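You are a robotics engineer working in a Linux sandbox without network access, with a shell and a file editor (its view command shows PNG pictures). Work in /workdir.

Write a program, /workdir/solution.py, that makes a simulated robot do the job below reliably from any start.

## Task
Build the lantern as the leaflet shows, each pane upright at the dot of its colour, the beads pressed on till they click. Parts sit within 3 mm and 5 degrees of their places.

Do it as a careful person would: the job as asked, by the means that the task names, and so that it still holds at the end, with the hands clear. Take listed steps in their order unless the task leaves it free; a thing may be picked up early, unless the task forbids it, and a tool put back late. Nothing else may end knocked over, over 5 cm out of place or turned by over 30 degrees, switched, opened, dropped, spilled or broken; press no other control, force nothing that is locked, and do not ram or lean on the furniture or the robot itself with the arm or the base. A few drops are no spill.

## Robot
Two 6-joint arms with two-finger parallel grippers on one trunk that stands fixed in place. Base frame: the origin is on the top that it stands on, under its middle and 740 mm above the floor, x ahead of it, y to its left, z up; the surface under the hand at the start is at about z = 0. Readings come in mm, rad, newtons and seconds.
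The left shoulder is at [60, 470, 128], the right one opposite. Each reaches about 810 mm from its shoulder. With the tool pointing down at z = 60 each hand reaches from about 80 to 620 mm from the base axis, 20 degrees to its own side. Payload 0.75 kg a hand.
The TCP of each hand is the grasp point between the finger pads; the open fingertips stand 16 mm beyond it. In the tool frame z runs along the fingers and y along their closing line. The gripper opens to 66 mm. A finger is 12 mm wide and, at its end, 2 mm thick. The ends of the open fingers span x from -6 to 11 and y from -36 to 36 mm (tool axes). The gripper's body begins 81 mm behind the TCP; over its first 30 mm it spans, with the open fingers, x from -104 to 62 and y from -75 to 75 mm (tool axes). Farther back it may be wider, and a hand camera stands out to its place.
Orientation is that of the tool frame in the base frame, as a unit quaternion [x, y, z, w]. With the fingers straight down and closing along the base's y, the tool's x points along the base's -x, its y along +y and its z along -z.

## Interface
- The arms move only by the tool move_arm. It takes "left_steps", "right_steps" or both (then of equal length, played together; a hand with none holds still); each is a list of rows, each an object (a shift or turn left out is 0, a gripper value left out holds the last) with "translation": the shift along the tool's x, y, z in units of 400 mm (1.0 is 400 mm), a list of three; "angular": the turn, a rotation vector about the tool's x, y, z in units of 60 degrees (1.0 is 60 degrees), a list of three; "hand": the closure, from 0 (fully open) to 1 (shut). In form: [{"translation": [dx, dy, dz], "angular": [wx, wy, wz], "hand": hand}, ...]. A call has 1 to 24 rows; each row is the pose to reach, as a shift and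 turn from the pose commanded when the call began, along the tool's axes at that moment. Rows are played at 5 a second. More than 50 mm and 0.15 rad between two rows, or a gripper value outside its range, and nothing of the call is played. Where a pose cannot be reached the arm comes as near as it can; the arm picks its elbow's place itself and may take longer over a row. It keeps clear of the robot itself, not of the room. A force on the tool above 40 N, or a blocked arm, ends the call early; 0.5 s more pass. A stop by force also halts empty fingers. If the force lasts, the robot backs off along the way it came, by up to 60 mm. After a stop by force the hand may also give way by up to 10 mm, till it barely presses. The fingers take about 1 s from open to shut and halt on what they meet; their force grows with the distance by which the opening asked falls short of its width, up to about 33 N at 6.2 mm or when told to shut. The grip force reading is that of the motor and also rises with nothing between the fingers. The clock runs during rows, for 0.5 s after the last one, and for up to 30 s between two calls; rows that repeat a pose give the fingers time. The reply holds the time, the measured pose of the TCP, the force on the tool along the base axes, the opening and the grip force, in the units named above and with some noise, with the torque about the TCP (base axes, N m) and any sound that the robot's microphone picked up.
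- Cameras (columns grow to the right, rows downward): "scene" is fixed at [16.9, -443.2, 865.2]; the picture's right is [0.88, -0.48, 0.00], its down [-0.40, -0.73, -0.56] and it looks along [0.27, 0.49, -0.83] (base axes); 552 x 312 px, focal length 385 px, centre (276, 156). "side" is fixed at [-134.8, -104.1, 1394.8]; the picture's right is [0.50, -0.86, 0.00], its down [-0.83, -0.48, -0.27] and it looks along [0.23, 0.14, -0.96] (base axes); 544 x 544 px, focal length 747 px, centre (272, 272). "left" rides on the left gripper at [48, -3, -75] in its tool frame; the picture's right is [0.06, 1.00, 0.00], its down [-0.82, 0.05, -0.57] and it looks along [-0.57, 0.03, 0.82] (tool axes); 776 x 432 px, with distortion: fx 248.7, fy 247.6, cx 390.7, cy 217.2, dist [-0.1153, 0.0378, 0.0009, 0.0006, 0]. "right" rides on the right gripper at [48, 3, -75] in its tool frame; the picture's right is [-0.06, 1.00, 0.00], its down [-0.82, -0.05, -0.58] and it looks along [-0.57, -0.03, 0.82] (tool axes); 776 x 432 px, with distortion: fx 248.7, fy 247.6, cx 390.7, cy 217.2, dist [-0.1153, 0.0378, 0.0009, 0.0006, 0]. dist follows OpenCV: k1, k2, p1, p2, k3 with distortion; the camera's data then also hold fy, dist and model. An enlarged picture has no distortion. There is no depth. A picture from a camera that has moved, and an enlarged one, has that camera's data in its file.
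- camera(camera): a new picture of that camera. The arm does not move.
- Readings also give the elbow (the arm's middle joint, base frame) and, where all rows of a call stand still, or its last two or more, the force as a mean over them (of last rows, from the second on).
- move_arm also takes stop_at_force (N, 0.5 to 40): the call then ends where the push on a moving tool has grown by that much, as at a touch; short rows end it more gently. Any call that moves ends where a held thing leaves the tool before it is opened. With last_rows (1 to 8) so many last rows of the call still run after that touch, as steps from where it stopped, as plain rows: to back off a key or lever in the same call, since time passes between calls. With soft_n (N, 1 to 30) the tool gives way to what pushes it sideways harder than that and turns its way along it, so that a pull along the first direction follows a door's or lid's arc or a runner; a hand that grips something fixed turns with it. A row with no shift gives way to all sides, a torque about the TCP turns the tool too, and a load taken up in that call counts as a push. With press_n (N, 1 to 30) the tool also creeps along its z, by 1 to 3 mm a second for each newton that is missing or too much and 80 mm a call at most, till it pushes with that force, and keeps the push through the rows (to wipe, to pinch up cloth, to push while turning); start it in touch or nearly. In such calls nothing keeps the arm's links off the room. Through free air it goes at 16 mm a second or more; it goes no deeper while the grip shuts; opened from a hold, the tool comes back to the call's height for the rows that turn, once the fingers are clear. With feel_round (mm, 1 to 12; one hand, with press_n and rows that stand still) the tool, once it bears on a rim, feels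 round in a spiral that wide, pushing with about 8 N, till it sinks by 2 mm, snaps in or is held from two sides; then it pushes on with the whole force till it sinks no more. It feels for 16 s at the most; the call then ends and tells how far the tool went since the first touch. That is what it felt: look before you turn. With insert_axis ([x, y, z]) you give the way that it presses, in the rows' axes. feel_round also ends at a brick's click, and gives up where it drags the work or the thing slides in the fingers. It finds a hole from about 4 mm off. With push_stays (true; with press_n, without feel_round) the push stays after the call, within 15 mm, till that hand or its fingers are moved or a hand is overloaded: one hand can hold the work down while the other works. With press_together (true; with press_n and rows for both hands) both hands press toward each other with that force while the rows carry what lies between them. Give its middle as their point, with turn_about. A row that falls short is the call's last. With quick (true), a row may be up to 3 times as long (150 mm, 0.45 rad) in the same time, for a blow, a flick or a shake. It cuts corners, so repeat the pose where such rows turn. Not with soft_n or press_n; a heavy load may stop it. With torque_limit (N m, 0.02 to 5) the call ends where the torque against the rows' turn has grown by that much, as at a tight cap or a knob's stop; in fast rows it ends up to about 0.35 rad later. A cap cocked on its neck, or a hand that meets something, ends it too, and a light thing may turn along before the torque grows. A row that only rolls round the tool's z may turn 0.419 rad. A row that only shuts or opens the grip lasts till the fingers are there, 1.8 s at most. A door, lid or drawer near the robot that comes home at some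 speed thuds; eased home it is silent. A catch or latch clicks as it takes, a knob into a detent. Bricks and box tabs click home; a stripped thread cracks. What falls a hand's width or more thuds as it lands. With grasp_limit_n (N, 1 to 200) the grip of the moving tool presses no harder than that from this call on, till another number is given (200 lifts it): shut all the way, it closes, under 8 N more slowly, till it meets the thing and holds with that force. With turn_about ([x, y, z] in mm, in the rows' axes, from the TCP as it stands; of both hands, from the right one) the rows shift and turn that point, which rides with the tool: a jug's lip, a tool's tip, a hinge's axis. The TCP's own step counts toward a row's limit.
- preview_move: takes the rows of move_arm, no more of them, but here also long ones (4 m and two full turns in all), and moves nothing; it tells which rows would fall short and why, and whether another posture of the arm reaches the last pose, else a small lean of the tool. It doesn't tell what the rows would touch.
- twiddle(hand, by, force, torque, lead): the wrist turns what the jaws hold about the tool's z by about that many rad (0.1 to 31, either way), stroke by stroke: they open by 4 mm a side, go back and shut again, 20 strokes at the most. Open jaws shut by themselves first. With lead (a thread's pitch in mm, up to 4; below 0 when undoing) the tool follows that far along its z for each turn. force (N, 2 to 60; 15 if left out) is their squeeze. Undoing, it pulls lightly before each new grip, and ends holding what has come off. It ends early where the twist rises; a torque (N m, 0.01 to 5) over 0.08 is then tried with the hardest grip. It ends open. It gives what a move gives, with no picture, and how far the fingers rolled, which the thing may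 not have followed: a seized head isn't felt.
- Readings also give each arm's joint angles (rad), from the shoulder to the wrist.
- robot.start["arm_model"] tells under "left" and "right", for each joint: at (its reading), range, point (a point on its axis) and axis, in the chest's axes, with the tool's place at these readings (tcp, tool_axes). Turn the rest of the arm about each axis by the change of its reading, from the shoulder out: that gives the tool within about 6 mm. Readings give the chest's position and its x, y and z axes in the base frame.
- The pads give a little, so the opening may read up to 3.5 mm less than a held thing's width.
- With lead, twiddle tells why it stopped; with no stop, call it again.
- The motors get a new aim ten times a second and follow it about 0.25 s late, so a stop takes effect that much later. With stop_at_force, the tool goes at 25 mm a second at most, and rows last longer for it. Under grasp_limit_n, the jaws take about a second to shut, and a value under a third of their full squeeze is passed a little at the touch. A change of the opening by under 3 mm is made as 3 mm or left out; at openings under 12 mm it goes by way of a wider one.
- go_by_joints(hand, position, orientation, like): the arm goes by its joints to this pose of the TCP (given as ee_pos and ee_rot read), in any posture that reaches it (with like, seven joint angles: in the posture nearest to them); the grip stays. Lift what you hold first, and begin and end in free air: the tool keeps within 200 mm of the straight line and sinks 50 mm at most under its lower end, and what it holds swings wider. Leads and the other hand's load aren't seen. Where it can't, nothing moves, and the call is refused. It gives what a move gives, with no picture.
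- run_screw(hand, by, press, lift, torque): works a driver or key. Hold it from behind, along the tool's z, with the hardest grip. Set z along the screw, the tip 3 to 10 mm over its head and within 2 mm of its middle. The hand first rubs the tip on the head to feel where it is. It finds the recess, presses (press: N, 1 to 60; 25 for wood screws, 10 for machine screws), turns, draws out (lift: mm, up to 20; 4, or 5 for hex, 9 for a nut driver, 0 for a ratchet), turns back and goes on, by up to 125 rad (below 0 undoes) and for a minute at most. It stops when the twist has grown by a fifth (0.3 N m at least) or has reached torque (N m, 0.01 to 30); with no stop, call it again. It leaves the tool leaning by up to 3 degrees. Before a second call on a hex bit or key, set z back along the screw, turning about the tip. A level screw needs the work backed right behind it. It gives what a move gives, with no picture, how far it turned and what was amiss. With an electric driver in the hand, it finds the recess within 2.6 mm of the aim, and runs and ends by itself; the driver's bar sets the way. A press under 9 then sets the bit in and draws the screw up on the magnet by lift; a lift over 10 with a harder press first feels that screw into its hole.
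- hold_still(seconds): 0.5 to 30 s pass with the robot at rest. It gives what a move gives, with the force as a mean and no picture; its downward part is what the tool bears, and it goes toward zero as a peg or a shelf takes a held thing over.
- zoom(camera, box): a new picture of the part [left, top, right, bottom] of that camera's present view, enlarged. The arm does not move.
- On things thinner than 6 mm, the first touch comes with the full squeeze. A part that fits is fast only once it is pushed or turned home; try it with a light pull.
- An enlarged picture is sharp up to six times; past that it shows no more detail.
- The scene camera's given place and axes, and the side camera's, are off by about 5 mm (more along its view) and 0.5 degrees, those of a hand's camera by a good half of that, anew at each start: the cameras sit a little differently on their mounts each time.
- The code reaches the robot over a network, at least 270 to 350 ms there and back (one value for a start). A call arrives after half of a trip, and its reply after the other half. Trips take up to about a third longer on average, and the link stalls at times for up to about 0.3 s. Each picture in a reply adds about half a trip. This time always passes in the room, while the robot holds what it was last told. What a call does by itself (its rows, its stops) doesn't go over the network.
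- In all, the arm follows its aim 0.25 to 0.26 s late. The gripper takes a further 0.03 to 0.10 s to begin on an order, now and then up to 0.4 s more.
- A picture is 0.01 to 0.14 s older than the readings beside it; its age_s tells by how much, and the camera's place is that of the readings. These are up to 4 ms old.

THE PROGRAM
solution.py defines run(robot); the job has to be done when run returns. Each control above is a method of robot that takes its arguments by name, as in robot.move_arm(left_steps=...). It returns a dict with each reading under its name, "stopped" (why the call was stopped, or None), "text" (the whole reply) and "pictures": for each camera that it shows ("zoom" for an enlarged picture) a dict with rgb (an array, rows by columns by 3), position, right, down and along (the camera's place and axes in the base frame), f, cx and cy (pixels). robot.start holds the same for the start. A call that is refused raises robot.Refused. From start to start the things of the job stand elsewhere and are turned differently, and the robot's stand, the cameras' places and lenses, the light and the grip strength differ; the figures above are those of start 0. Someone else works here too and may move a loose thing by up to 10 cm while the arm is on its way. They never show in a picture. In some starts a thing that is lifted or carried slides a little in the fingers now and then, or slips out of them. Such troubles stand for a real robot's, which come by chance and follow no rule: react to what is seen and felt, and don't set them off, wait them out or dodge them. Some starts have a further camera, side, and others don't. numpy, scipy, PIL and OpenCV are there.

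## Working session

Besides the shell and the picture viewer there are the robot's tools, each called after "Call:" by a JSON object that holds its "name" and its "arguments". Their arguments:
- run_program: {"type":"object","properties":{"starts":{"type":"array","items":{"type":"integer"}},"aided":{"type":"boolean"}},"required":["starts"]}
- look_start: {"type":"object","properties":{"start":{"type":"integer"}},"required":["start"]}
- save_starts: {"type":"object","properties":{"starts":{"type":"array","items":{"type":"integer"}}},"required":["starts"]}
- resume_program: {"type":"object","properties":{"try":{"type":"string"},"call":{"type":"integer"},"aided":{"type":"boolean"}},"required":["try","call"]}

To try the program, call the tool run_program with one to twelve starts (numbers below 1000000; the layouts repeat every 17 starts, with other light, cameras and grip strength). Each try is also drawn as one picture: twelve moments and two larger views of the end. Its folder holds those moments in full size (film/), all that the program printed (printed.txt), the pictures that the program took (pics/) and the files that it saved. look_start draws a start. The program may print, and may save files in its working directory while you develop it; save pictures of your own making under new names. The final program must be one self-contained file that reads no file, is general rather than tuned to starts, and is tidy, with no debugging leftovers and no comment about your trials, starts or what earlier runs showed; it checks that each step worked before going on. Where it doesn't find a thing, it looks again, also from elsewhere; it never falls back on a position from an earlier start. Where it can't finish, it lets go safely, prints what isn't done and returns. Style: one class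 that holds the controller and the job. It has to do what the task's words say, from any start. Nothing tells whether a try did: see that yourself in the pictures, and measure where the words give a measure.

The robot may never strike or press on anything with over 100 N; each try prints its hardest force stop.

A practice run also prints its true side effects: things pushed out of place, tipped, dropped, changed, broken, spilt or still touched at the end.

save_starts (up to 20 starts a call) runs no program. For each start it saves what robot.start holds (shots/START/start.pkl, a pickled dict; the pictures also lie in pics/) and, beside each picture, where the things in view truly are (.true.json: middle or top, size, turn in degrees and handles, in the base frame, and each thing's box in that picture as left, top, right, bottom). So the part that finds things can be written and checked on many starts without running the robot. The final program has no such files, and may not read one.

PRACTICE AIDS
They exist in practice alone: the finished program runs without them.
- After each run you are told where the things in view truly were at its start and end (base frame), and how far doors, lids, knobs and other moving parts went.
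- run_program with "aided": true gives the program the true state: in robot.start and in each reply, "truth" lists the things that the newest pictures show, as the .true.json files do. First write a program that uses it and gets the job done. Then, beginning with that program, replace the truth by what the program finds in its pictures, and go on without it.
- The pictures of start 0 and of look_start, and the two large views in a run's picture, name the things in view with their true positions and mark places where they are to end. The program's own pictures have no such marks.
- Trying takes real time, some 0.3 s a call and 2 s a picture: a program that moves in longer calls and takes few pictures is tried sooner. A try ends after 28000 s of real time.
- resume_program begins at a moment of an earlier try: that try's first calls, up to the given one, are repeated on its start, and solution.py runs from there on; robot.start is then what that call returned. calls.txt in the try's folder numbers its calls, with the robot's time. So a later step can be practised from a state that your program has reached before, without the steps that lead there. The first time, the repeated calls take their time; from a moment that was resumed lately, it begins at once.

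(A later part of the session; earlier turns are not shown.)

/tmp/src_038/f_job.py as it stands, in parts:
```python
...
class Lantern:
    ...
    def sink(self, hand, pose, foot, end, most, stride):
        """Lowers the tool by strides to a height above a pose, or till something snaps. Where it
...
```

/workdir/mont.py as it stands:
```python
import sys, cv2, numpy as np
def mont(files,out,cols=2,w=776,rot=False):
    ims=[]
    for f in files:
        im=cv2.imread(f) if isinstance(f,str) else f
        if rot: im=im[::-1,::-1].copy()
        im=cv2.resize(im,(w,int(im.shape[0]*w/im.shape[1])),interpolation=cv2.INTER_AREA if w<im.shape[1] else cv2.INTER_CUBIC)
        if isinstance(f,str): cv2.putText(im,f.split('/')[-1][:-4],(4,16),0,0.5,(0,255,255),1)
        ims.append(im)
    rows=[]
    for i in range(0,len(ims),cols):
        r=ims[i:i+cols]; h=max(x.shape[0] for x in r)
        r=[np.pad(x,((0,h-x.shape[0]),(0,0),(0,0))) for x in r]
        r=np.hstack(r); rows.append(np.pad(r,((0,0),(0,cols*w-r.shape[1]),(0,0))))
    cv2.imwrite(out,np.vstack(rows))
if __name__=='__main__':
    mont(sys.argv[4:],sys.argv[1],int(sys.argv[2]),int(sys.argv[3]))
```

Call:
{"name": "run_program", "arguments": {"starts": [52,55,64,66,60,61,63,58,54,56,67,53]}}

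```text
start 52: the program ran to its end; ended at 2251 s after 1122 calls; force stops 0; side effects: none; picture: runs/038_start52/film.png
truly, at the start (base frame, mm): lantern base middle [370.0, -48.0, 62.0], turned 165.0 degrees; battery tea light middle [104.0, 27.0, 18.0], turned 174.0 degrees; grooved post middle [157.0, -27.0, 45.0], turned 104.0 degrees; grooved post middle [331.0, 222.0, 45.0], turned 179.0 degrees; grooved post middle [99.0, 82.0, 45.0], turned 111.0 degrees; grooved post middle [225.0, 110.0, 45.0], turned -28.0 degrees; lantern pane middle [368.0, -238.0, 51.0], turned -23.0 degrees; lantern pane middle [328.0, -333.0, 51.0], turned -23.0 degrees; lantern pane middle [386.0, -194.0, 51.0], turned -23.0 degrees; lantern pane middle [347.0, -287.0, 51.0], turned -23.0 degrees; lantern roof middle [535.0, 275.0, 21.0], turned 175.0 degrees; cap bead middle [54.0, -143.0, 9.0], turned 136.0 degrees; cap bead middle [129.0, -117.0, 9.0], turned -74.0 degrees; cap bead middle [266.0, -127.0, 9.0], turned 50.0 degrees; cap bead middle [161.0, -252.0, 9.0], turned 68.0 degrees; slotted block middle [357.0, -262.0, 11.0], turned -113.0 degrees
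truly, at the end (base frame, mm): lantern base middle [370.0, -48.0, 62.0], turned 166.0 degrees; battery tea light middle [370.0, -49.0, 38.0], turned -125.0 degrees; grooved post middle [400.0, -99.0, 65.0], turned -16.0 degrees; grooved post middle [421.0, -18.0, 65.0], turned -104.0 degrees; grooved post middle [319.0, -79.0, 65.0], turned 75.0 degrees; grooved post middle [339.0, 3.0, 65.0], turned -10.0 degrees; lantern pane middle [359.0, -89.0, 65.0], turned -14.0 degrees; lantern pane middle [411.0, -59.0, 65.0], turned -105.0 degrees; lantern pane middle [330.0, -39.0, 65.0], turned -105.0 degrees; lantern pane middle [381.0, -7.0, 65.0], turned -14.0 degrees; lantern roof middle [370.0, -48.0, 131.0], turned 166.0 degrees; cap bead middle [339.0, 3.0, 125.0], turned -156.0 degrees; cap bead middle [319.0, -78.0, 125.0], turned -174.0 degrees; cap bead middle [421.0, -18.0, 125.0], turned 2.0 degrees; cap bead middle [400.0, -99.0, 125.0], turned 6.0 degrees; slotted block middle [351.0, -277.0, 11.0], turned -112.0 degrees
Looking again, as the post or the base isn't where it should be.
Looking again, as the post or the base isn't where it should be.
Looking again, as the post or the base isn't where it should be.
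Looking again, as the post or the base isn't where it should be.
Looking again, as the fingers missed the bead.
The lantern is built.

start 55: the program ran to its end; ended at 1794 s after 854 calls; force stops 0; side effects: none; picture: runs/038_start55/film.png
truly, at the start (base frame, mm): lantern base middle [95.0, 269.0, 62.0], turned 61.0 degrees; battery tea light middle [295.0, 130.0, 18.0], turned -118.0 degrees; grooved post middle [180.0, -42.0, 45.0], turned -25.0 degrees; grooved post middle [324.0, -34.0, 45.0], turned 83.0 degrees; grooved post middle [206.0, 15.0, 45.0], turned 59.0 degrees; grooved post middle [248.0, -95.0, 45.0], turned -111.0 degrees; lantern pane middle [369.0, -186.0, 51.0], turned -15.0 degrees; lantern pane middle [342.0, -285.0, 51.0], turned -15.0 degrees; lantern pane middle [381.0, -141.0, 51.0], turned -15.0 degrees; lantern pane middle [355.0, -237.0, 51.0], turned -15.0 degrees; lantern roof middle [356.0, 288.0, 21.0], turned 68.0 degrees; cap bead middle [79.0, -206.0, 9.0], turned 66.0 degrees; cap bead middle [242.0, -194.0, 9.0], turned -98.0 degrees; cap bead middle [327.0, -76.0, 9.0], turned -143.0 degrees; cap bead middle [240.0, -268.0, 9.0], turned 23.0 degrees; slotted block middle [362.0, -212.0, 11.0], turned -105.0 degrees
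truly, at the end (base frame, mm): lantern base middle [94.0, 273.0, 62.0], turned 62.0 degrees; battery tea light middle [94.0, 273.0, 38.0], turned -163.0 degrees; grooved post middle [112.0, 216.0, 65.0], turned -29.0 degrees; grooved post middle [77.0, 330.0, 65.0], turned 57.0 degrees; grooved post middle [37.0, 256.0, 65.0], turned -118.0 degrees; grooved post middle [151.0, 290.0, 65.0], turned -114.0 degrees; lantern pane middle [57.0, 292.0, 65.0], turned -118.0 degrees; lantern pane middle [75.0, 235.0, 65.0], turned -29.0 degrees; lantern pane middle [114.0, 309.0, 65.0], turned 152.0 degrees; lantern pane middle [131.0, 252.0, 65.0], turned 61.0 degrees; lantern roof middle [94.0, 273.0, 131.0], turned 152.0 degrees; cap bead middle [38.0, 256.0, 125.0], turned -122.0 degrees; cap bead middle [111.0, 216.0, 125.0], turned -94.0 degrees; cap bead middle [77.0, 330.0, 125.0], turned 138.0 degrees; cap bead middle [151.0, 290.0, 125.0], turned 71.0 degrees; glue stick lid middle [600.0, 460.0, 76.0], turned -40.0 degrees
Looking again, as the post isn't where it was.
Looking again, as the bead isn't where it was.
The lantern is built.

start 64: the program ran to its end; ended at 1542 s after 705 calls; force stops 0; side effects: none; picture: runs/038_start64/film.png
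truly, at the start (base frame, mm): lantern base middle [467.0, -24.0, 62.0], turned -2.0 degrees; battery tea light middle [339.0, 387.0, 18.0], turned -174.0 degrees; grooved post middle [214.0, 211.0, 45.0], turned -10.0 degrees; grooved post middle [312.0, 41.0, 45.0], turned -136.0 degrees; grooved post middle [389.0, 570.0, 45.0], turned -46.0 degrees; grooved post middle [511.0, 383.0, 45.0], turned -6.0 degrees; lantern pane middle [340.0, -138.0, 51.0], turned 2.0 degrees; lantern pane middle [343.0, -241.0, 51.0], turned 2.0 degrees; lantern pane middle [339.0, -91.0, 51.0], turned 2.0 degrees; lantern pane middle [341.0, -191.0, 51.0], turned 2.0 degrees; lantern roof middle [419.0, 234.0, 21.0], turned -91.0 degrees; cap bead middle [128.0, -62.0, 9.0], turned -28.0 degrees; cap bead middle [120.0, -13.0, 9.0], turned -11.0 degrees; cap bead middle [326.0, 124.0, 9.0], turned -81.0 degrees; cap bead middle [212.0, -20.0, 9.0], turned -34.0 degrees; slotted block middle [341.0, -164.0, 11.0], turned -88.0 degrees
truly, at the end (base frame, mm): lantern base middle [458.0, -22.0, 62.0], turned -3.0 degrees; battery tea light middle [457.0, -22.0, 38.0], turned -102.0 degrees; grooved post middle [498.0, -66.0, 65.0], turned -3.0 degrees; grooved post middle [414.0, -62.0, 65.0], turned -92.0 degrees; grooved post middle [502.0, 18.0, 65.0], turned 88.0 degrees; grooved post middle [418.0, 22.0, 65.0], turned 90.0 degrees; lantern pane middle [300.0, 18.0, 45.0], turned 180.0 degrees; lantern pane middle [416.0, -20.0, 65.0], turned -94.0 degrees; lantern pane middle [338.0, -92.0, 51.0], turned 2.0 degrees; lantern pane middle [341.0, -192.0, 51.0], turned 2.0 degrees; lantern roof middle [419.0, 234.0, 21.0], turned -91.0 degrees; cap bead middle [128.0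, -62.0, 9.0], turned -28.0 degrees; cap bead middle [120.0, -13.0, 9.0], turned -11.0 degrees; cap bead middle [326.0, 124.0, 9.0], turned -81.0 degrees; cap bead middle [212.0, -20.0, 9.0], turned -34.0 degrees
Stopped, as the pane doesn't go into its place. Not fitted: blue pane, red pane, yellow pane, roof, bead, bead, bead, bead.

start 66: the program ran to its end; ended at 1675 s after 854 calls; force stops 0; side effects: none; picture: runs/038_start66/film.png
truly, at the start (base frame, mm): lantern base middle [275.0, 50.0, 62.0], turned -89.0 degrees; battery tea light middle [284.0, 205.0, 18.0], turned -122.0 degrees; grooved post middle [222.0, 339.0, 45.0], turned 56.0 degrees; grooved post middle [417.0, 211.0, 45.0], turned -135.0 degrees; grooved post middle [378.0, 412.0, 45.0], turned -29.0 degrees; grooved post middle [113.0, 136.0, 45.0], turned -168.0 degrees; lantern pane middle [454.0, -145.0, 51.0], turned -9.0 degrees; lantern pane middle [438.0, -247.0, 51.0], turned -9.0 degrees; lantern pane middle [461.0, -98.0, 51.0], turned -9.0 degrees; lantern pane middle [446.0, -197.0, 51.0], turned -9.0 degrees; lantern roof middle [269.0, 446.0, 21.0], turned 75.0 degrees; cap bead middle [228.0, -58.0, 9.0], turned -151.0 degrees; cap bead middle [117.0, -82.0, 9.0], turned -94.0 degrees; cap bead middle [365.0, -74.0, 9.0], turned 130.0 degrees; cap bead middle [89.0, -15.0, 9.0], turned -140.0 degrees; slotted block middle [450.0, -171.0, 11.0], turned -99.0 degrees
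truly, at the end (base frame, mm): lantern base middle [271.0, 51.0, 62.0], turned -88.0 degrees; battery tea light middle [271.0, 51.0, 38.0], turned -150.0 degrees; grooved post middle [228.0, 92.0, 65.0], turned -88.0 degrees; grooved post middle [315.0, 10.0, 65.0], turned 2.0 degrees; grooved post middle [312.0, 94.0, 65.0], turned -178.0 degrees; grooved post middle [231.0, 7.0, 65.0], turned -179.0 degrees; lantern pane middle [314.0, 52.0, 65.0], turned 92.0 degrees; lantern pane middle [270.0, 93.0, 65.0], turned -178.0 degrees; lantern pane middle [274.0, 9.0, 65.0], turned 2.0 degrees; lantern pane middle [230.0, 50.0, 65.0], turned -88.0 degrees; lantern roof middle [271.0, 51.0, 131.0], turned -88.0 degrees; cap bead middle [228.0, 91.0, 125.0], turned 111.0 degrees; cap bead middle [312.0, 94.0, 125.0], turned -70.0 degrees; cap bead middle [231.0, 7.0, 125.0], turned 34.0 degrees; cap bead middle [315.0, 10.0, 125.0], turned 43.0 degrees
The lantern is built.

start 60: the program ran to its end; ended at 1584 s after 769 calls; force stops 0; side effects: none; picture: runs/038_start60/film.png
truly, at the start (base frame, mm): lantern base middle [297.0, -87.0, 62.0], turned 96.0 degrees; battery tea light middle [68.0, 86.0, 18.0], turned -156.0 degrees; grooved post middle [436.0, 385.0, 45.0], turned 32.0 degrees; grooved post middle [300.0, 257.0, 45.0], turned 160.0 degrees; grooved post middle [262.0, 106.0, 45.0], turned -78.0 degrees; grooved post middle [89.0, -117.0, 45.0], turned 175.0 degrees; lantern pane middle [331.0, -297.0, 51.0], turned 5.0 degrees; lantern pane middle [341.0, -400.0, 51.0], turned 5.0 degrees; lantern pane middle [327.0, -250.0, 51.0], turned 5.0 degrees; lantern pane middle [336.0, -350.0, 51.0], turned 5.0 degrees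; lantern roof middle [159.0, 302.0, 21.0], turned 76.0 degrees; cap bead middle [45.0, -82.0, 9.0], turned -149.0 degrees; cap bead middle [45.0, -185.0, 9.0], turned 73.0 degrees; cap bead middle [245.0, -203.0, 9.0], turned 111.0 degrees; cap bead middle [111.0, -273.0, 9.0], turned -9.0 degrees; leaflet middle [565.0, 35.0, 133.0], turned -89.0 degrees
truly, at the end (base frame, mm): lantern base middle [297.0, -87.0, 62.0], turned 97.0 degrees; battery tea light middle [297.0, -88.0, 38.0], turned 90.0 degrees; grooved post middle [344.0, -124.0, 65.0], turned -85.0 degrees; grooved post middle [261.0, -134.0, 65.0], turned -83.0 degrees; grooved post middle [333.0, -40.0, 65.0], turned -87.0 degrees; grooved post middle [250.0, -51.0, 65.0], turned -82.0 degrees; lantern pane middle [255.0, -93.0, 65.0], turned -82.0 degrees; lantern pane middle [302.0, -129.0, 65.0], turned -172.0 degrees; lantern pane middle [291.0, -45.0, 65.0], turned -173.0 degrees; lantern pane middle [338.0, -82.0, 65.0], turned -82.0 degrees; lantern roof middle [297.0, -88.0, 131.0], turned -82.0 degrees; cap bead middle [344.0, -124.0, 125.0], turned -157.0 degrees; cap bead middle [333.0, -41.0, 127.0], turned 107.0 degrees; cap bead middle [260.0, -134.0, 125.0], turned -135.0 degrees; cap bead middle [250.0, -51.0, 125.0], turned -128.0 degrees; slotted block middle [333.0, -319.0, 11.0], turned -85.0 degrees
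Looking again, as the bead isn't where it was.
The lantern is built.

start 61: the program ran to its end; ended at 1501 s after 729 calls; force stops 0; side effects: none; picture: runs/038_start61/film.png
truly, at the start (base frame, mm): lantern base middle [225.0, 78.0, 62.0], turned -10.0 degrees; battery tea light middle [82.0, -152.0, 18.0], turned 58.0 degrees; grooved post middle [162.0, -75.0, 45.0], turned -135.0 degrees; grooved post middle [97.0, -23.0, 45.0], turned -27.0 degrees; grooved post middle [-30.0, -164.0, 45.0], turned 31.0 degrees; grooved post middle [-33.0, 104.0, 45.0], turned 80.0 degrees; lantern pane middle [34.0, 209.0, 51.0], turned -169.0 degrees; lantern pane middle [14.0, 310.0, 51.0], turned -169.0 degrees; lantern pane middle [43.0, 162.0, 51.0], turned -169.0 degrees; lantern pane middle [23.0, 260.0, 51.0], turned -169.0 degrees; lantern roof middle [134.0, -270.0, 21.0], turned 2.0 degrees; cap bead middle [276.0, 218.0, 9.0], turned 145.0 degrees; cap bead middle [386.0, 148.0, 9.0], turned 12.0 degrees; cap bead middle [94.0, 69.0, 9.0], turned -146.0 degrees; cap bead middle [254.0, 291.0, 9.0], turned -57.0 degrees; slotted block middle [28.0, 235.0, 11.0], turned 101.0 degrees
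truly, at the end (base frame, mm): lantern base middle [223.0, 82.0, 62.0], turned -10.0 degrees; battery tea light middle [222.0, 83.0, 38.0], turned 110.0 degrees; grooved post middle [188.0, 131.0, 65.0], turned 80.0 degrees; grooved post middle [174.0, 48.0, 65.0], turned 78.0 degrees; grooved post middle [271.0, 116.0, 65.0], turned -15.0 degrees; grooved post middle [257.0, 33.0, 65.0], turned 170.0 degrees; lantern pane middle [229.0, 124.0, 65.0], turned -9.0 degrees; lantern pane middle [181.0, 90.0, 65.0], turned 80.0 degrees; lantern pane middle [263.0, 74.0, 65.0], turned -99.0 degrees; lantern pane middle [216.0, 40.0, 65.0], turned -10.0 degrees; lantern roof middle [223.0, 82.0, 131.0], turned 170.0 degrees; cap bead middle [257.0, 33.0, 125.0], turned 47.0 degrees; cap bead middle [174.0, 48.0, 125.0], turned -165.0 degrees; cap bead middle [271.0, 116.0, 125.0], turned 140.0 degrees; cap bead middle [189.0, 131.0, 125.0], turned -162.0 degrees
Looking again, as the light isn't where it was.
The lantern is built.

start 63: the program ran to its end; ended at 1795 s after 857 calls; force stops 0; side effects: none; picture: runs/038_start63/film.png
truly, at the start (base frame, mm): lantern base middle [357.0, 113.0, 62.0], turned -90.0 degrees; battery tea light middle [134.0, 265.0, 18.0], turned -167.0 degrees; grooved post middle [401.0, 1.0, 45.0], turned 143.0 degrees; grooved post middle [247.0, 74.0, 45.0], turned -153.0 degrees; grooved post middle [45.0, 131.0, 45.0], turned 111.0 degrees; grooved post middle [134.0, -110.0, 45.0], turned -3.0 degrees; lantern pane middle [316.0, -202.0, 51.0], turned -20.0 degrees; lantern pane middle [281.0, -299.0, 51.0], turned -20.0 degrees; lantern pane middle [332.0, -158.0, 51.0], turned -20.0 degrees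; lantern pane middle [298.0, -252.0, 51.0], turned -20.0 degrees; lantern roof middle [374.0, 387.0, 21.0], turned 107.0 degrees; cap bead middle [94.0, -31.0, 9.0], turned 135.0 degrees; cap bead middle [178.0, -206.0, 9.0], turned -96.0 degrees; cap bead middle [338.0, -13.0, 9.0], turned -75.0 degrees; cap bead middle [285.0, -5.0, 9.0], turned -103.0 degrees; slotted block middle [307.0, -227.0, 11.0], turned -110.0 degrees
truly, at the end (base frame, mm): lantern base middle [358.0, 113.0, 62.0], turned -89.0 degrees; battery tea light middle [358.0, 113.0, 38.0], turned -1.0 degrees; grooved post middle [401.0, 72.0, 65.0], turned 89.0 degrees; grooved post middle [317.0, 71.0, 65.0], turned 94.0 degrees; grooved post middle [316.0, 154.0, 65.0], turned -89.0 degrees; grooved post middle [400.0, 156.0, 65.0], turned 179.0 degrees; lantern pane middle [400.0, 114.0, 65.0], turned 91.0 degrees; lantern pane middle [357.0, 155.0, 65.0], turned -179.0 degrees; lantern pane middle [359.0, 72.0, 65.0], turned -179.0 degrees; lantern pane middle [317.0, 112.0, 65.0], turned 90.0 degrees; lantern roof middle [359.0, 113.0, 131.0], turned -179.0 degrees; cap bead middle [316.0, 154.0, 125.0], turned -79.0 degrees; cap bead middle [401.0, 72.0, 125.0], turned 0.0 degrees; cap bead middle [317.0, 70.0, 125.0], turned -149.0 degrees; cap bead middle [400.0, 156.0, 125.0], turned 138.0 degrees; slotted block middle [308.0, -225.0, 11.0], turned -110.0 degrees
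The lantern is built.

start 58: the program ran to its end; ended at 1643 s after 787 calls; force stops 0; side effects: none; picture: runs/038_start58/film.png
truly, at the start (base frame, mm): lantern base middle [430.0, -70.0, 62.0], turned -73.0 degrees; battery tea light middle [341.0, 47.0, 18.0], turned -163.0 degrees; grooved post middle [388.0, 145.0, 45.0], turned -32.0 degrees; grooved post middle [329.0, 158.0, 45.0], turned 116.0 degrees; grooved post middle [159.0, 100.0, 45.0], turned 22.0 degrees; grooved post middle [280.0, -164.0, 45.0], turned 88.0 degrees; lantern pane middle [361.0, -327.0, 51.0], turned 25.0 degrees; lantern pane middle [404.0, -421.0, 51.0], turned 25.0 degrees; lantern pane middle [341.0, -285.0, 51.0], turned 25.0 degrees; lantern pane middle [383.0, -375.0, 51.0], turned 25.0 degrees; lantern roof middle [190.0, 326.0, 21.0], turned 175.0 degrees; cap bead middle [94.0, -170.0, 9.0], turned 82.0 degrees; cap bead middle [212.0, -267.0, 9.0], turned 81.0 degrees; cap bead middle [234.0, -216.0, 9.0], turned 101.0 degrees; cap bead middle [102.0, -306.0, 9.0], turned -115.0 degrees; slotted block middle [372.0, -351.0, 11.0], turned -65.0 degrees
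truly, at the end (base frame, mm): lantern base middle [428.0, -71.0, 62.0], turned -73.0 degrees; battery tea light middle [428.0, -71.0, 38.0], turned 62.0 degrees; grooved post middle [480.0, -98.0, 65.0], turned 13.0 degrees; grooved post middle [399.0, -123.0, 65.0], turned -163.0 degrees; grooved post middle [375.0, -43.0, 65.0], turned 17.0 degrees; grooved post middle [455.0, -18.0, 65.0], turned 107.0 degrees; lantern pane middle [468.0, -58.0, 65.0], turned -73.0 degrees; lantern pane middle [415.0, -30.0, 65.0], turned -162.0 degrees; lantern pane middle [439.0, -110.0, 65.0], turned 18.0 degrees; lantern pane middle [387.0, -83.0, 65.0], turned 107.0 degrees; lantern roof middle [428.0, -71.0, 131.0], turned 17.0 degrees; cap bead middle [455.0, -18.0, 125.0], turned 101.0 degrees; cap bead middle [375.0, -43.0, 125.0], turned 141.0 degrees; cap bead middle [400.0, -123.0, 125.0], turned 9.0 degrees; cap bead middle [480.0, -98.0, 125.0], turned 45.0 degrees; slotted block middle [372.0, -352.0, 11.0], turned -65.0 degrees
Looking again, as the light isn't where it was.
The lantern is built.

start 54: the program ran to its end; ended at 650 s after 262 calls; force stops 0; side effects: none; picture: runs/038_start54/film.png
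truly, at the start (base frame, mm): lantern base middle [187.0, 47.0, 62.0], turned -23.0 degrees; battery tea light middle [464.0, -26.0, 18.0], turned 8.0 degrees; grooved post middle [354.0, 102.0, 45.0], turned 95.0 degrees; grooved post middle [390.0, 9.0, 45.0], turned 165.0 degrees; grooved post middle [229.0, 211.0, 45.0], turned 80.0 degrees; grooved post middle [300.0, 112.0, 45.0], turned 71.0 degrees; lantern pane middle [303.0, -229.0, 51.0], turned 23.0 degrees; lantern pane middle [343.0, -324.0, 51.0], turned 23.0 degrees; lantern pane middle [284.0, -186.0, 51.0], turned 23.0 degrees; lantern pane middle [323.0, -278.0, 51.0], turned 23.0 degrees; lantern roof middle [308.0, 387.0, 21.0], turned 109.0 degrees; cap bead middle [154.0, -111.0, 9.0], turned 81.0 degrees; cap bead middle [154.0, -73.0, 9.0], turned 61.0 degrees; cap bead middle [300.0, -65.0, 9.0], turned -166.0 degrees; cap bead middle [227.0, -90.0, 9.0], turned 134.0 degrees; slotted block middle [313.0, -254.0, 11.0], turned -67.0 degrees
truly, at the end (base frame, mm): lantern base middle [187.0, 46.0, 62.0], turned -23.0 degrees; battery tea light middle [488.0, -438.0, 19.0], turned 108.0 degrees; grooved post middle [354.0, 102.0, 45.0], turned 95.0 degrees; grooved post middle [390.0, 9.0, 45.0], turned 165.0 degrees; grooved post middle [229.0, 211.0, 45.0], turned 80.0 degrees; grooved post middle [300.0, 112.0, 45.0], turned 71.0 degrees; lantern pane middle [303.0, -229.0, 51.0], turned 23.0 degrees; lantern pane middle [343.0, -324.0, 51.0], turned 23.0 degrees; lantern pane middle [284.0, -186.0, 51.0], turned 23.0 degrees; lantern pane middle [323.0, -278.0, 51.0], turned 23.0 degrees; lantern roof middle [308.0, 387.0, 21.0], turned 109.0 degrees; cap bead middle [154.0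, -111.0, 9.0], turned 81.0 degrees; cap bead middle [154.0, -73.0, 9.0], turned 61.0 degrees; cap bead middle [300.0, -65.0, 9.0], turned -166.0 degrees; cap bead middle [227.0, -90.0, 9.0], turned 134.0 degrees; slotted block middle [313.0, -254.0, 11.0], turned -67.0 degrees
Looking again, as the light or the base isn't where it should be.
Looking again, as the light has left the fingers.
Looking again, as the light isn't where it was.
Looking again, as no hand can bring a light to its place.
Looking again, as no hand can bring a light to its place.
Looking again, as the light isn't where it was.
Stopped, as the light isn't where it was. Not fitted: light, post, post, post, post, green pane, blue pane, red pane, yellow pane, roof, bead, bead, bead, bead.

start 56: the program ran to its end; ended at 2041 s after 946 calls; force stops 0; side effects: none; picture: runs/038_start56/film.png
truly, at the start (base frame, mm): lantern base middle [155.0, 49.0, 62.0], turned -164.0 degrees; battery tea light middle [408.0, 200.0, 18.0], turned 138.0 degrees; grooved post middle [312.0, 66.0, 45.0], turned 156.0 degrees; grooved post middle [296.0, 121.0, 45.0], turned -109.0 degrees; grooved post middle [261.0, 194.0, 45.0], turned -92.0 degrees; grooved post middle [421.0, 74.0, 45.0], turned -3.0 degrees; lantern pane middle [455.0, -85.0, 51.0], turned -27.0 degrees; lantern pane middle [409.0, -177.0, 51.0], turned -27.0 degrees; lantern pane middle [477.0, -43.0, 51.0], turned -27.0 degrees; lantern pane middle [432.0, -132.0, 51.0], turned -27.0 degrees; lantern roof middle [405.0, 443.0, 21.0], turned -52.0 degrees; cap bead middle [140.0, -75.0, 9.0], turned -54.0 degrees; cap bead middle [114.0, -131.0, 9.0], turned 110.0 degrees; cap bead middle [309.0, -83.0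, 9.0], turned 178.0 degrees; cap bead middle [154.0, -136.0, 9.0], turned 165.0 degrees; slotted block middle [443.0, -108.0, 11.0], turned -117.0 degrees
truly, at the end (base frame, mm): lantern base middle [155.0, 49.0, 62.0], turned -165.0 degrees; battery tea light middle [155.0, 49.0, 38.0], turned 17.0 degrees; grooved post middle [104.0, 78.0, 65.0], turned 15.0 degrees; grooved post middle [126.0, -3.0, 65.0], turned -75.0 degrees; grooved post middle [207.0, 19.0, 65.0], turned -167.0 degrees; grooved post middle [185.0, 100.0, 65.0], turned -160.0 degrees; lantern pane middle [166.0, 8.0, 65.0], turned 16.0 degrees; lantern pane middle [196.0, 60.0, 65.0], turned -75.0 degrees; lantern pane middle [114.0, 37.0, 65.0], turned 105.0 degrees; lantern pane middle [144.0, 89.0, 65.0], turned 14.0 degrees; lantern roof middle [155.0, 49.0, 131.0], turned 15.0 degrees; cap bead middle [207.0, 19.0, 125.0], turned -140.0 degrees; cap bead middle [126.0, -3.0, 125.0], turned 55.0 degrees; cap bead middle [185.0, 100.0, 125.0], turned -137.0 degrees; cap bead middle [104.0, 78.0, 125.0], turned -140.0 degrees
Looking again, as the light isn't where it was.
Looking again, as the post or the base isn't where it should be.
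Looking again, as the bead isn't where it was.
The lantern is built.

start 67: the program ran to its end; ended at 1615 s after 774 calls; force stops 0; side effects: none; picture: runs/038_start67/film.png
truly, at the start (base frame, mm): lantern base middle [90.0, 223.0, 62.0], turned 0.0 degrees; battery tea light middle [457.0, 95.0, 18.0], turned -20.0 degrees; grooved post middle [364.0, 312.0, 45.0], turned 79.0 degrees; grooved post middle [154.0, 0.0, 45.0], turned 154.0 degrees; grooved post middle [475.0, 8.0, 45.0], turned 155.0 degrees; grooved post middle [331.0, -93.0, 45.0], turned 65.0 degrees; lantern pane middle [328.0, -229.0, 51.0], turned 2.0 degrees; lantern pane middle [332.0, -332.0, 51.0], turned 2.0 degrees; lantern pane middle [327.0, -182.0, 51.0], turned 2.0 degrees; lantern pane middle [330.0, -282.0, 51.0], turned 2.0 degrees; lantern roof middle [255.0, 441.0, 21.0], turned -10.0 degrees; cap bead middle [222.0, 39.0, 9.0], turned 33.0 degrees; cap bead middle [223.0, -114.0, 9.0], turned 40.0 degrees; cap bead middle [321.0, -33.0, 9.0], turned -149.0 degrees; cap bead middle [229.0, -60.0, 9.0], turned -127.0 degrees; slotted block middle [329.0, -256.0, 11.0], turned -88.0 degrees
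truly, at the end (base frame, mm): lantern base middle [92.0, 225.0, 62.0], turned 1.0 degrees; battery tea light middle [91.0, 224.0, 38.0], turned -170.0 degrees; grooved post middle [134.0, 267.0, 65.0], turned 0.0 degrees; grooved post middle [50.0, 182.0, 65.0], turned -1.0 degrees; grooved post middle [50.0, 266.0, 65.0], turned 4.0 degrees; grooved post middle [135.0, 183.0, 65.0], turned -89.0 degrees; lantern pane middle [92.0, 267.0, 65.0], turned 1.0 degrees; lantern pane middle [50.0, 225.0, 65.0], turned -90.0 degrees; lantern pane middle [134.0, 226.0, 65.0], turned 90.0 degrees; lantern pane middle [92.0, 183.0, 65.0], turned -180.0 degrees; lantern roof middle [93.0, 224.0, 131.0], turned 91.0 degrees; cap bead middle [134.0, 183.0, 125.0], turned 35.0 degrees; cap bead middle [50.0, 266.0, 125.0], turned -7.0 degrees; cap bead middle [50.0, 182.0, 125.0], turned 145.0 degrees; cap bead middle [134.0, 267.0, 125.0], turned -129.0 degrees; slotted block middle [329.0, -255.0, 11.0], turned -88.0 degrees
The lantern is built.

start 53: the program ran to its end; ended at 1874 s after 901 calls; force stops 0; side effects: none; picture: runs/038_start53/film.png
truly, at the start (base frame, mm): lantern base middle [346.0, 185.0, 62.0], turned -177.0 degrees; battery tea light middle [455.0, 366.0, 18.0], turned 64.0 degrees; grooved post middle [258.0, 88.0, 45.0], turned 135.0 degrees; grooved post middle [504.0, 421.0, 45.0], turned 97.0 degrees; grooved post middle [241.0, 28.0, 45.0], turned 179.0 degrees; grooved post middle [495.0, 485.0, 45.0], turned 166.0 degrees; lantern pane middle [380.0, -91.0, 51.0], turned -6.0 degrees; lantern pane middle [369.0, -193.0, 51.0], turned -6.0 degrees; lantern pane middle [385.0, -44.0, 51.0], turned -6.0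 degrees; lantern pane middle [374.0, -144.0, 51.0], turned -6.0 degrees; lantern roof middle [323.0, 397.0, 21.0], turned -68.0 degrees; cap bead middle [288.0, -113.0, 9.0], turned 63.0 degrees; cap bead middle [86.0, 43.0, 9.0], turned -101.0 degrees; cap bead middle [284.0, 32.0, 9.0], turned 15.0 degrees; cap bead middle [232.0, -54.0, 9.0], turned -145.0 degrees; slotted block middle [377.0, -117.0, 11.0], turned -96.0 degrees
truly, at the end (base frame, mm): lantern base middle [345.0, 185.0, 62.0], turned -177.0 degrees; battery tea light middle [344.0, 185.0, 38.0], turned -24.0 degrees; grooved post middle [300.0, 224.0, 65.0], turned 2.0 degrees; grooved post middle [389.0, 145.0, 65.0], turned -86.0 degrees; grooved post middle [384.0, 229.0, 65.0], turned 3.0 degrees; grooved post middle [305.0, 141.0, 65.0], turned 93.0 degrees; lantern pane middle [346.0, 143.0, 65.0], turned 3.0 degrees; lantern pane middle [387.0, 187.0, 65.0], turned 92.0 degrees; lantern pane middle [302.0, 183.0, 65.0], turned 93.0 degrees; lantern pane middle [343.0, 227.0, 65.0], turned -177.0 degrees; lantern roof middle [344.0, 184.0, 131.0], turned 93.0 degrees; cap bead middle [389.0, 145.0, 125.0], turned 102.0 degrees; cap bead middle [305.0, 141.0, 125.0], turned 55.0 degrees; cap bead middle [300.0, 224.0, 125.0], turned 62.0 degrees; cap bead middle [384.0, 229.0, 125.0], turned -130.0 degrees
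Looking again, as the fingers missed the bead.
The lantern is built.
```

```bash
cd /workdir && cat dev/lg dev/lb; grep -n "" runs/038_start54/log.txt | sed -n 1,200p | grep -v "poise\|^$" | cut -c1-230 | sed -n '1,60p'
```

```text
#!/bin/bash
# compact log: lg RUN [grep pattern]
grep -E "${2:-.}" /workdir/runs/$1/log.txt | sed -E 's/^\[([0-9]*) [0-9]*s\]/\1/; s/  */ /g; s/\[ /[/g; s/-0\.0\b/0/g; s/\b0\.0\b/0/g' | cut -c1-${3:-190}
#!/bin/bash
# log of one phase, terse: lb RUN FROM_PATTERN [drop pattern]
/workdir/dev/lg $1 . 400 | awk "/$2/{f=1} f" | grep -v -E "${3:-poise|CHECK}" | sed -E 's/ (ro|pa|po|li|ba)[0-9]+\/[0-9]+//g; s/ \[[-0-9., ]*\]$//; s/NOTE move_arm None//' | cut -c1-${4:-120}
1:[21 43s] find_base (199.0 45.6 0.0|0.0 0.0 67.1)
2:[64 148s] calibrate True (184.6 46.4 0.0|0.0 0.0 67.7) {'green': 1, 'blue': 0, 'red': 2, 'yellow': 3} [0.16 0.17 0.16 0.29 0.25 0.22 0.21 0.14 0.14 0.17 0.21 0.21 0.15 0.22 0.31 0.28]
3:[64 148s] find leaflet 0.49@573,-34
4:[64 148s] find block 0.42@312,-253
5:[64 148s] find_panes green:0.41 blue:0.37 red:0.49 yellow:0.42
6:[64 148s] find roof 0.56@305,388
7:[64 148s] try_out 0.14 (285.6 114.6 12.0|10.7 89.5 -10.7)
8:[64 148s] find_fallen 0 
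9:[64 148s] find post 0.51@226,210 0.72@388,10 0.66@297,112 0.64@352,102
10:[64 148s] find light 0.40@463,-26
11:[64 148s] find bead 0.53@151,-74 0.50@152,-112 0.45@225,-90 0.42@298,-65
12:[64 148s] take_stock True
13:[64 148s] CHECKPOINT survey real 138 cpu 15
14:[64 148s] choose light right at (462.9 -25.9 0.0|0.0 0.0 0.0) tilt 10
15:[68 171s] locate light True gain 0.60 li90/167 (462.2 -26.5 1.6|0.0 0.0 0.0)
16:[75 182s] close_on gap 35.6 force 31.0 (-3.5 0.0 23.0|170.9 45.6 14.8)
17:[76 184s] CHECKPOINT took_light real 171 cpu 17
18:[86 210s] measure True part (1.8 -0.9 1.3|-0.0 -0.4 -0.1) base (0.1 0.1 0.0|0.0 0.0 0.1) wr [ 0.1 -0.3  0.5] S80 ba74/569 li80/389 []
19:[86 210s] CHECKPOINT lined real 206 cpu 18
20:[90 219s] measure True part (-0.0 0.1 -0.1|-0.0 0.0 0.0) base (0.1 -0.0 0.0|0.0 0.0 0.1) wr [ 0.  -0.2 -0. ] S73 ba74/286 li73/263 []
23:[93 227s]    sink 4.2 0 (1.0 0.0 6.0|-0.0 -0.3 0.1) F 0 2 4
24:[94 229s]    sink 1.9 0 (1.3 0.2 4.6|-0.1 -0.4 -0.1) F 2 8 8
25:[95 230s]    sink 3.0 5 (0.9 0.8 4.3|0.4 -0.3 -0.2) F -4 -7 7
26:[99 233s] measure False part (-0.0 -0.0 0.0|0.0 -0.0 -0.0) base (-0.0 0.0 0.0|0.0 0.0 -0.0) wr [0. 0. 0.] S38 ba74/290 li38/261 []
27:[99 233s] measure True part (-1.0 0.8 -0.4|-0.2 3.3 0.1) base (0.2 -0.1 0.0|0.0 0.0 0.0) wr [ 0.   0.1 -0.2] S74 ba74/294 li74/260 []
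31:[103 244s]    sink 3.9 0 (-0.5 -0.6 5.1|-0.1 0.3 -0.1) F 2 7 8
32:[104 246s]    sink 1.1 0 (0.3 -0.3 5.0|0.2 -0.0 0.0) F 0 0 9
33:[105 248s]    sink 3.5 5 (0.3 -0.3 5.0|0.2 -0.0 0.0) F 0 0 11
34:[109 250s] measure True part (-0.0 -0.0 -0.1|0.0 0.2 0.0) base (-0.1 -0.0 0.0|0.0 0.0 -0.1) wr [ 0.1 -0.   0.2] S70 ba74/280 li70/255 []
41:[116 268s]    sink 3.3 0 (1.2 -1.1 5.6|0.0 -0.4 -0.3) F -2 -4 5
42:[117 270s]    sink 4.1 5 (1.2 -1.0 5.5|0.1 -0.3 -0.2) F 0 -1 9
43:[121 273s] measure True part (-0.0 -0.0 -0.1|-0.0 -0.3 -0.0) base (-0.9 -0.4 0.0|0.0 0.0 -0.0) wr [-0.   0.3  0. ] S74 ba73/287 li74/255 []
47:[125 283s]    sink 3.9 0 (1.6 0.1 6.7|-0.1 -0.5 0.1) F -1 -2 8
48:[126 285s]    sink 5.2 5 (2.4 0.5 6.1|-0.0 -0.9 -0.1) F 2 11 12
49:[130 288s] measure False part (0.0 -0.0 0.0|-0.0 0.0 0.0) base (0.0 0.0 0.0|0.0 0.0 -0.0) wr [0. 0. 0.] S34 ba76/287 li34/253 []
50:[130 288s] measure False part (0.0 -0.0 0.0|-0.0 0.0 0.0) base (0.0 0.0 0.0|0.0 0.0 -0.0) wr [0. 0. 0.] S36 ba76/290 li36/255 []
51:[130 288s] enter False
52:[132 297s] insert False
53:[143 332s] measure False part (0.0 -0.0 0.0|-0.0 0.0 0.0) base (0.0 0.0 0.0|0.0 0.0 -0.0) wr [0. 0. 0.] S44 ba76/628 li44/362 []
54:[143 332s] measure False part (0.0 -0.0 0.0|-0.0 0.0 0.0) base (0.0 0.0 0.0|0.0 0.0 -0.0) wr [0. 0. 0.] S42 ba76/636 li42/366 []
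55:[143 332s] RAISE in line_up RuntimeError("the light or the base isn't where it should be")
56:[143 332s] CHECKPOINT trouble real 362 cpu 23
57:[158 372s]   NOTE move_arm stopped in row 7 (right hand): the held thing left the tool; the commanded pose is now the measured one ['heard: thud', 'stopped in row 7 (right hand): the held thing left the tool; the commanded pose
58:[158 372s] RAISE in travel RuntimeError('the right arm was stopped on its way')
59:[167 397s] follow_base (184.0 45.2 0.0|0.0 0.0 67.8)
60:[167 397s] find leaflet 0.35@571,-32
61:[167 397s] find block 0.37@311,-253
62:[167 397s] find_panes green:0.53 blue:0.38 red:0.53 yellow:0.52
63:[167 397s] find roof 0.49@305,388
64:[167 397s] try_out 0.15 (223.8 199.3 12.0|-61.5 73.9 61.5)
65:[167 397s] find_fallen 0 
66:[167 397s] find post 0.52@226,211 0.55@388,10 0.55@352,103 0.34@297,112
67:[167 397s] find bead 0.38@152,-73 0.37@299,-64 0.35@151,-111 0.28@226,-89
68:[167 397s] take_stock True
69:[167 397s] CHECKPOINT recovered real 429 cpu 29
70:[167 397s] RAISE in advance RuntimeError('the light has left the fingers')
71:[167 397s] CHECKPOINT trouble real 429 cpu 29
72:[182 430s] follow_base (184.4 44.8 0.0|0.0 0.0 67.7)
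73:[182 430s] find leaflet 0.33@574,-33
74:[182 430s] find block 0.32@310,-253
```

```bash
cd /workdir && ls runs/038_start54 | grep '^v' | head -40 | tr '\n' ' '; cd runs/038_start54 && python3 ../../mont.py /workdir/m1.png 3 660 $(ls v*.jpg | grep measure | head -12) && echo ok
```

```text
v001_locate_light.jpg v002_measure_light.jpg v003_measure_light.jpg v004_measure_light.jpg v005_measure_light.jpg v006_measure_light.jpg v007_measure_light.jpg v008_measure_light.jpg v009_measure_light.jpg v010_measure_light.jpg v011_measure_light.jpg v012_measure_light.jpg v013_measure_light.jpg v014_measure_light.jpg v015_measure_light.jpg v016_measure_light.jpg v017_measure_light.jpg v018_measure_light.jpg v019_measure_light.jpg v020_measure_light.jpg v021_measure_light.jpg v022_measure_light.jpg v023_measure_light.jpg v024_measure_light.jpg v025_stock.jpg v026_stock.jpg v027_stock.jpg v028_stock.jpg v029_stock.jpg v030_stock.jpg v031_stock.jpg v032_stock.jpg v033_stock.jpg v034_stock.jpg v035_stock.jpg v036_stock.jpg v037_stock.jpg v038_stock.jpg v039_locate_light.jpg v040_stock.jpg ok
```

View /workdir/m1.png

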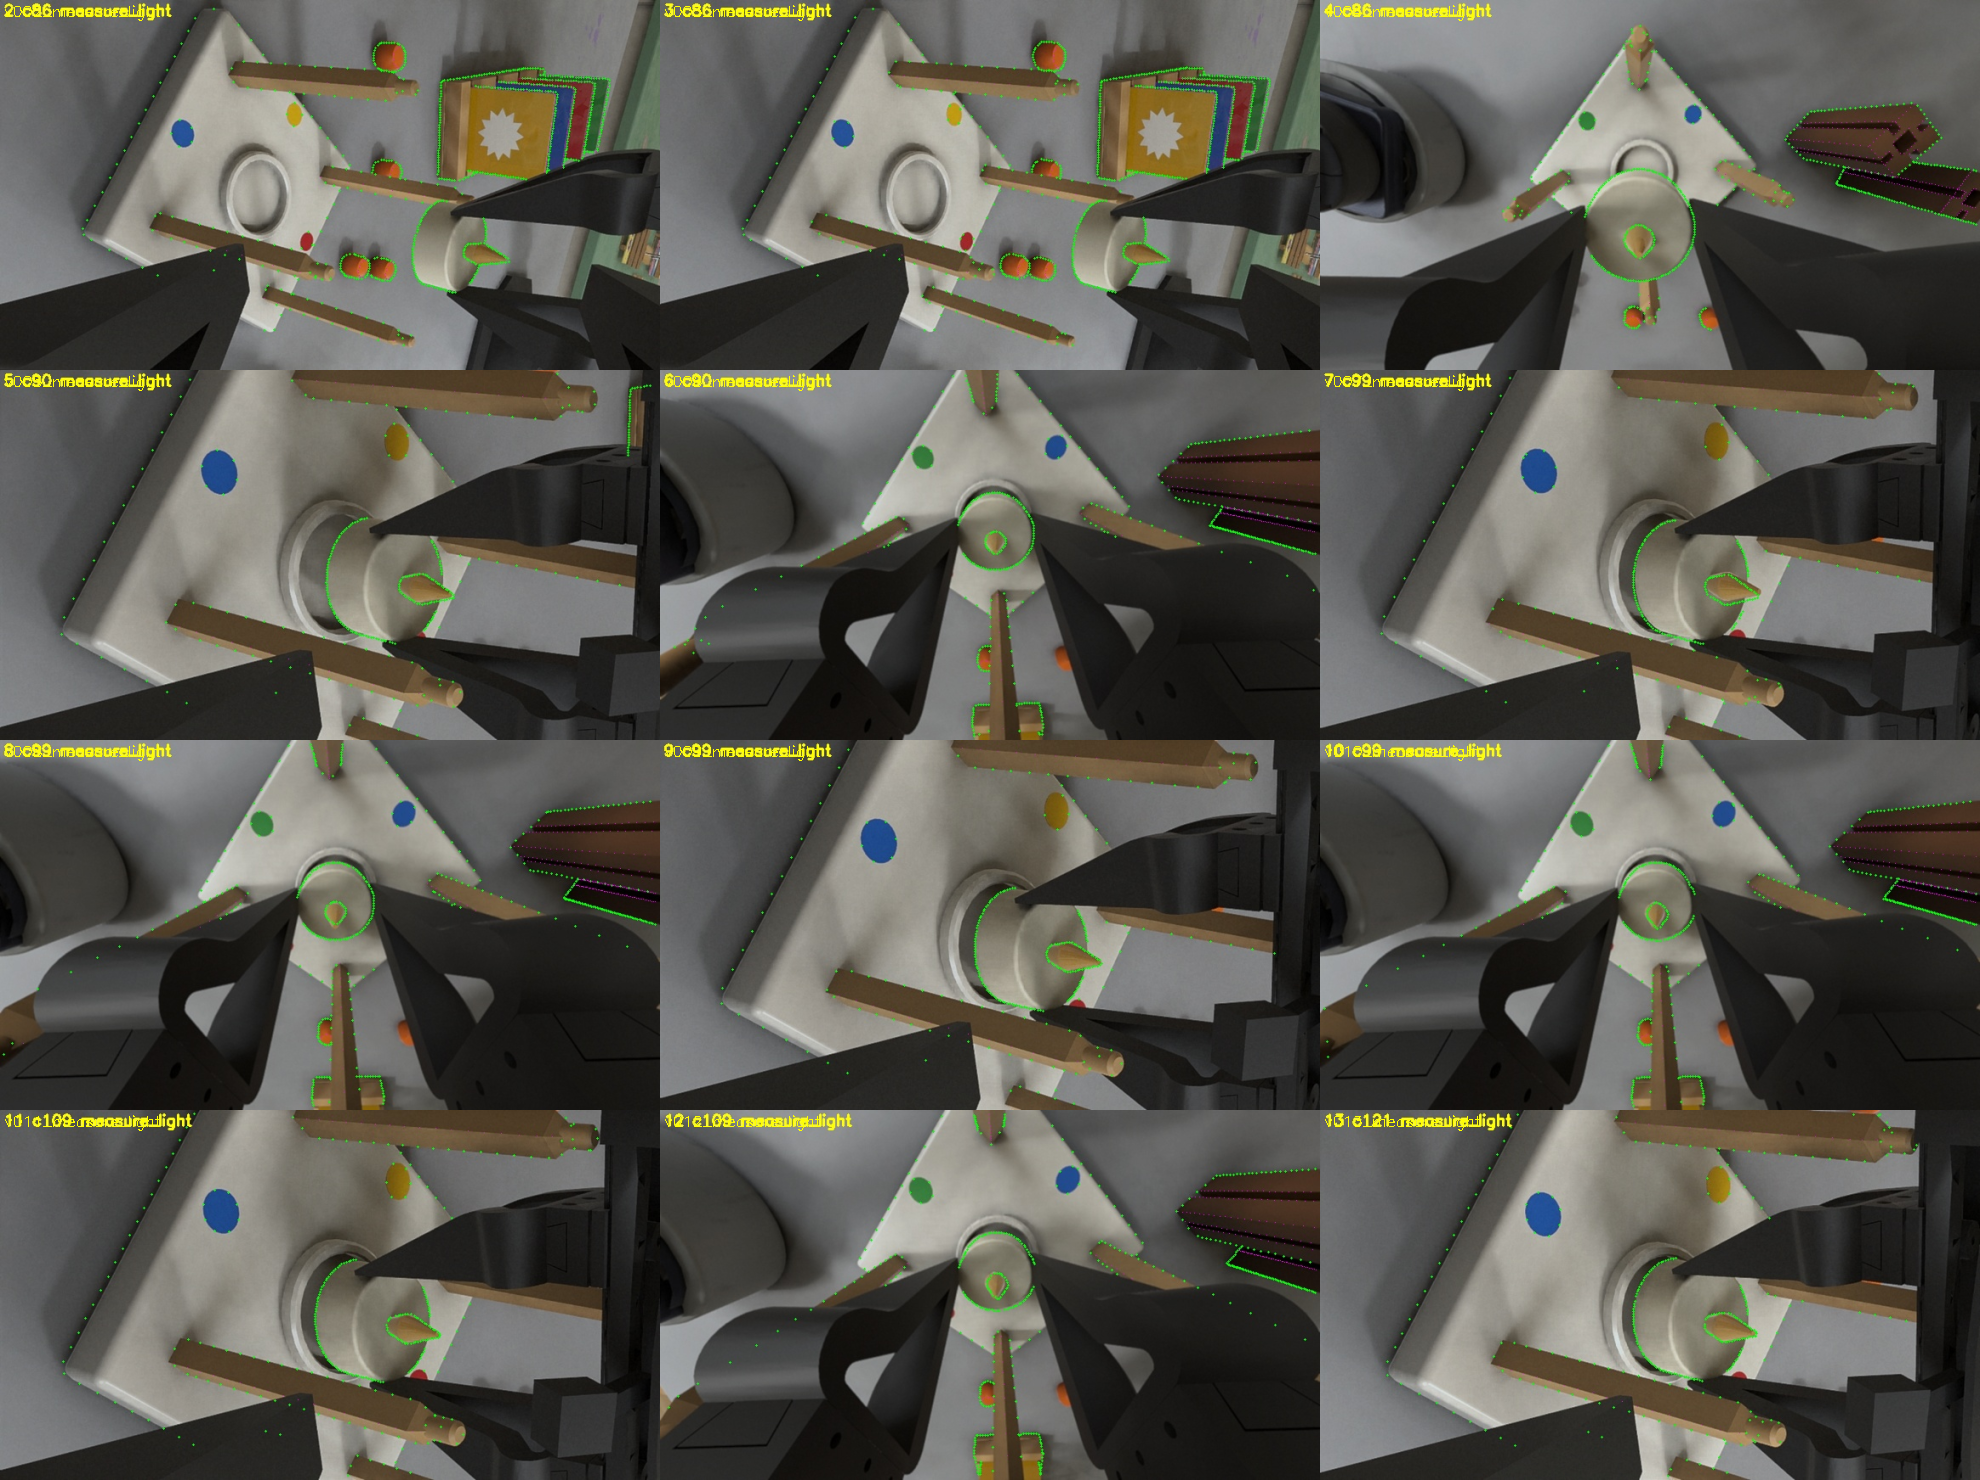

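```bash
cd /workdir/runs/038_start54 && python3 - <<'EOF'
import cv2,numpy as np
ims=[]
for n,(x,y) in ((11,(420,250)),(12,(395,190)),(13,(420,250)),(14,(395,190)),(15,(420,250)),(16,(395,190))):
    im=cv2.imread(f'v{n:03d}_measure_light.jpg'); c=im[max(y-130,0):y+130,x-150:x+150]; ims.append(cv2.resize(c,(660,572),interpolation=cv2.INTER_CUBIC))
cv2.imwrite('/workdir/m1.png',np.vstack([np.hstack(ims[0::2]),np.hstack(ims[1::2])]))
EOF
/workdir/dev/lg 038_start54 . 150 | sed -n 19,50p; cd /workdir; for r in runs/03[128]_*; do echo -n "$(basename $r) "; awk '/took_light/{f=1} /fit_light/{f=0} f' $r/log.txt | grep -c "sink.* 5 (" ; done | tr '\n' ';'
```

```text
86 CHECKPOINT lined real 206 cpu 18
90 measure True part (0 0.1 -0.1|0 0 0) base (0.1 0 0|0 0 0.1) wr [0. -0.2 -0. ] S73 ba74/286 li73/263 []
91 poise 1.6 (-0.3 -1.2 10.1|0 -0.3 0) F 0 3 4
92 poise 0.7 (0.2 -0.6 8.2|-0.2 0 0.1) F 0 1 4
93 sink 4.2 0 (1.0 0 6.0|0 -0.3 0.1) F 0 2 4
94 sink 1.9 0 (1.3 0.2 4.6|-0.1 -0.4 -0.1) F 2 8 8
95 sink 3.0 5 (0.9 0.8 4.3|0.4 -0.3 -0.2) F -4 -7 7
99 measure False part (0 0 0|0 0 0) base (0 0 0|0 0 0) wr [0. 0. 0.] S38 ba74/290 li38/261 []
99 measure True part (-1.0 0.8 -0.4|-0.2 3.3 0.1) base (0.2 -0.1 0|0 0 0) wr [0. 0.1 -0.2] S74 ba74/294 li74/260 []
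100 poise 1.1 (-0.9 0.1 8.9|-0.1 -0.1 -0.3) F 0 1 4
101 poise 1.1 (1.1 0.1 7.8|-0.2 0 0) F 0 2 4
102 poise 0.7 (0.2 -0.6 7.9|-0.1 0.3 -0.1) F 0 3 3
103 sink 3.9 0 (-0.5 -0.6 5.1|-0.1 0.3 -0.1) F 2 7 8
104 sink 1.1 0 (0.3 -0.3 5.0|0.2 0 0) F 0 0 9
105 sink 3.5 5 (0.3 -0.3 5.0|0.2 0 0) F 0 0 11
109 measure True part (0 0 -0.1|0 0.2 0) base (-0.1 0 0|0 0 -0.1) wr [0.1 -0. 0.2] S70 ba74/280 li70/255 []
110 poise 0.7 (0.3 -0.3 8.6|-0.1 -0.3 0.2) F -1 0 5
111 poise 1.5 (-1.2 -0.6 8.8|0 0 0.1) F 0 3 5
112 poise 1.8 (0.1 -1.8 8.4|-0.2 -0.1 -0.1) F 0 3 5
113 poise 1.3 (0 1.1 9.0|0.1 0.1 0) F 1 4 7
114 poise 3.3 (0.4 3.1 8.8|0 -0.2 0.2) F 2 7 9
115 poise 2.4 (1.7 -1.5 7.3|0.1 -0.4 -0.2) F 2 6 6
116 sink 3.3 0 (1.2 -1.1 5.6|0 -0.4 -0.3) F -2 -4 5
117 sink 4.1 5 (1.2 -1.0 5.5|0.1 -0.3 -0.2) F 0 -1 9
121 measure True part (0 0 -0.1|0 -0.3 0) base (-0.9 -0.4 0|0 0 0) wr [-0. 0.3 0. ] S74 ba73/287 li74/255 []
122 poise 2.8 (-0.4 2.6 8.9|0.1 0.5 0.6) F 0 6 10
123 poise 2.2 (2.1 0.4 7.4|-0.1 -0.4 -0.4) F 0 7 6
124 poise 0.5 (0.4 -0.2 7.9|-0.2 -0.1 0) F 1 5 7
125 sink 3.9 0 (1.6 0.1 6.7|-0.1 -0.5 0.1) F -1 -2 8
126 sink 5.2 5 (2.4 0.5 6.1|0 -0.9 -0.1) F 2 11 12
130 measure False part (0 0 0|0 0 0) base (0 0 0|0 0 0) wr [0. 0. 0.] S34 ba76/287 li34/253 []
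130 measure False part (0 0 0|0 0 0) base (0 0 0|0 0 0) wr [0. 0. 0.] S36 ba76/290 li36/255 []
031_start14 0;031_start17 11;031_start19 1;031_start20 1;031_start21 1;031_start22 1;031_start25 1;031_start26 1;031_start28 0;031_start33 0;032_start23 0;032_start24 1;032_start27 0;032_start29 3;032_start34 2;032_start37 11;032_start38 0;032_start50 0;038_start52 15;038_start53 0;038_start54 4;038_start55 4;038_start56 0;038_start58 1;038_start60 1;038_start61 3;038_start63 1;038_start64 1;038_start66 1;038_start67 0;
```

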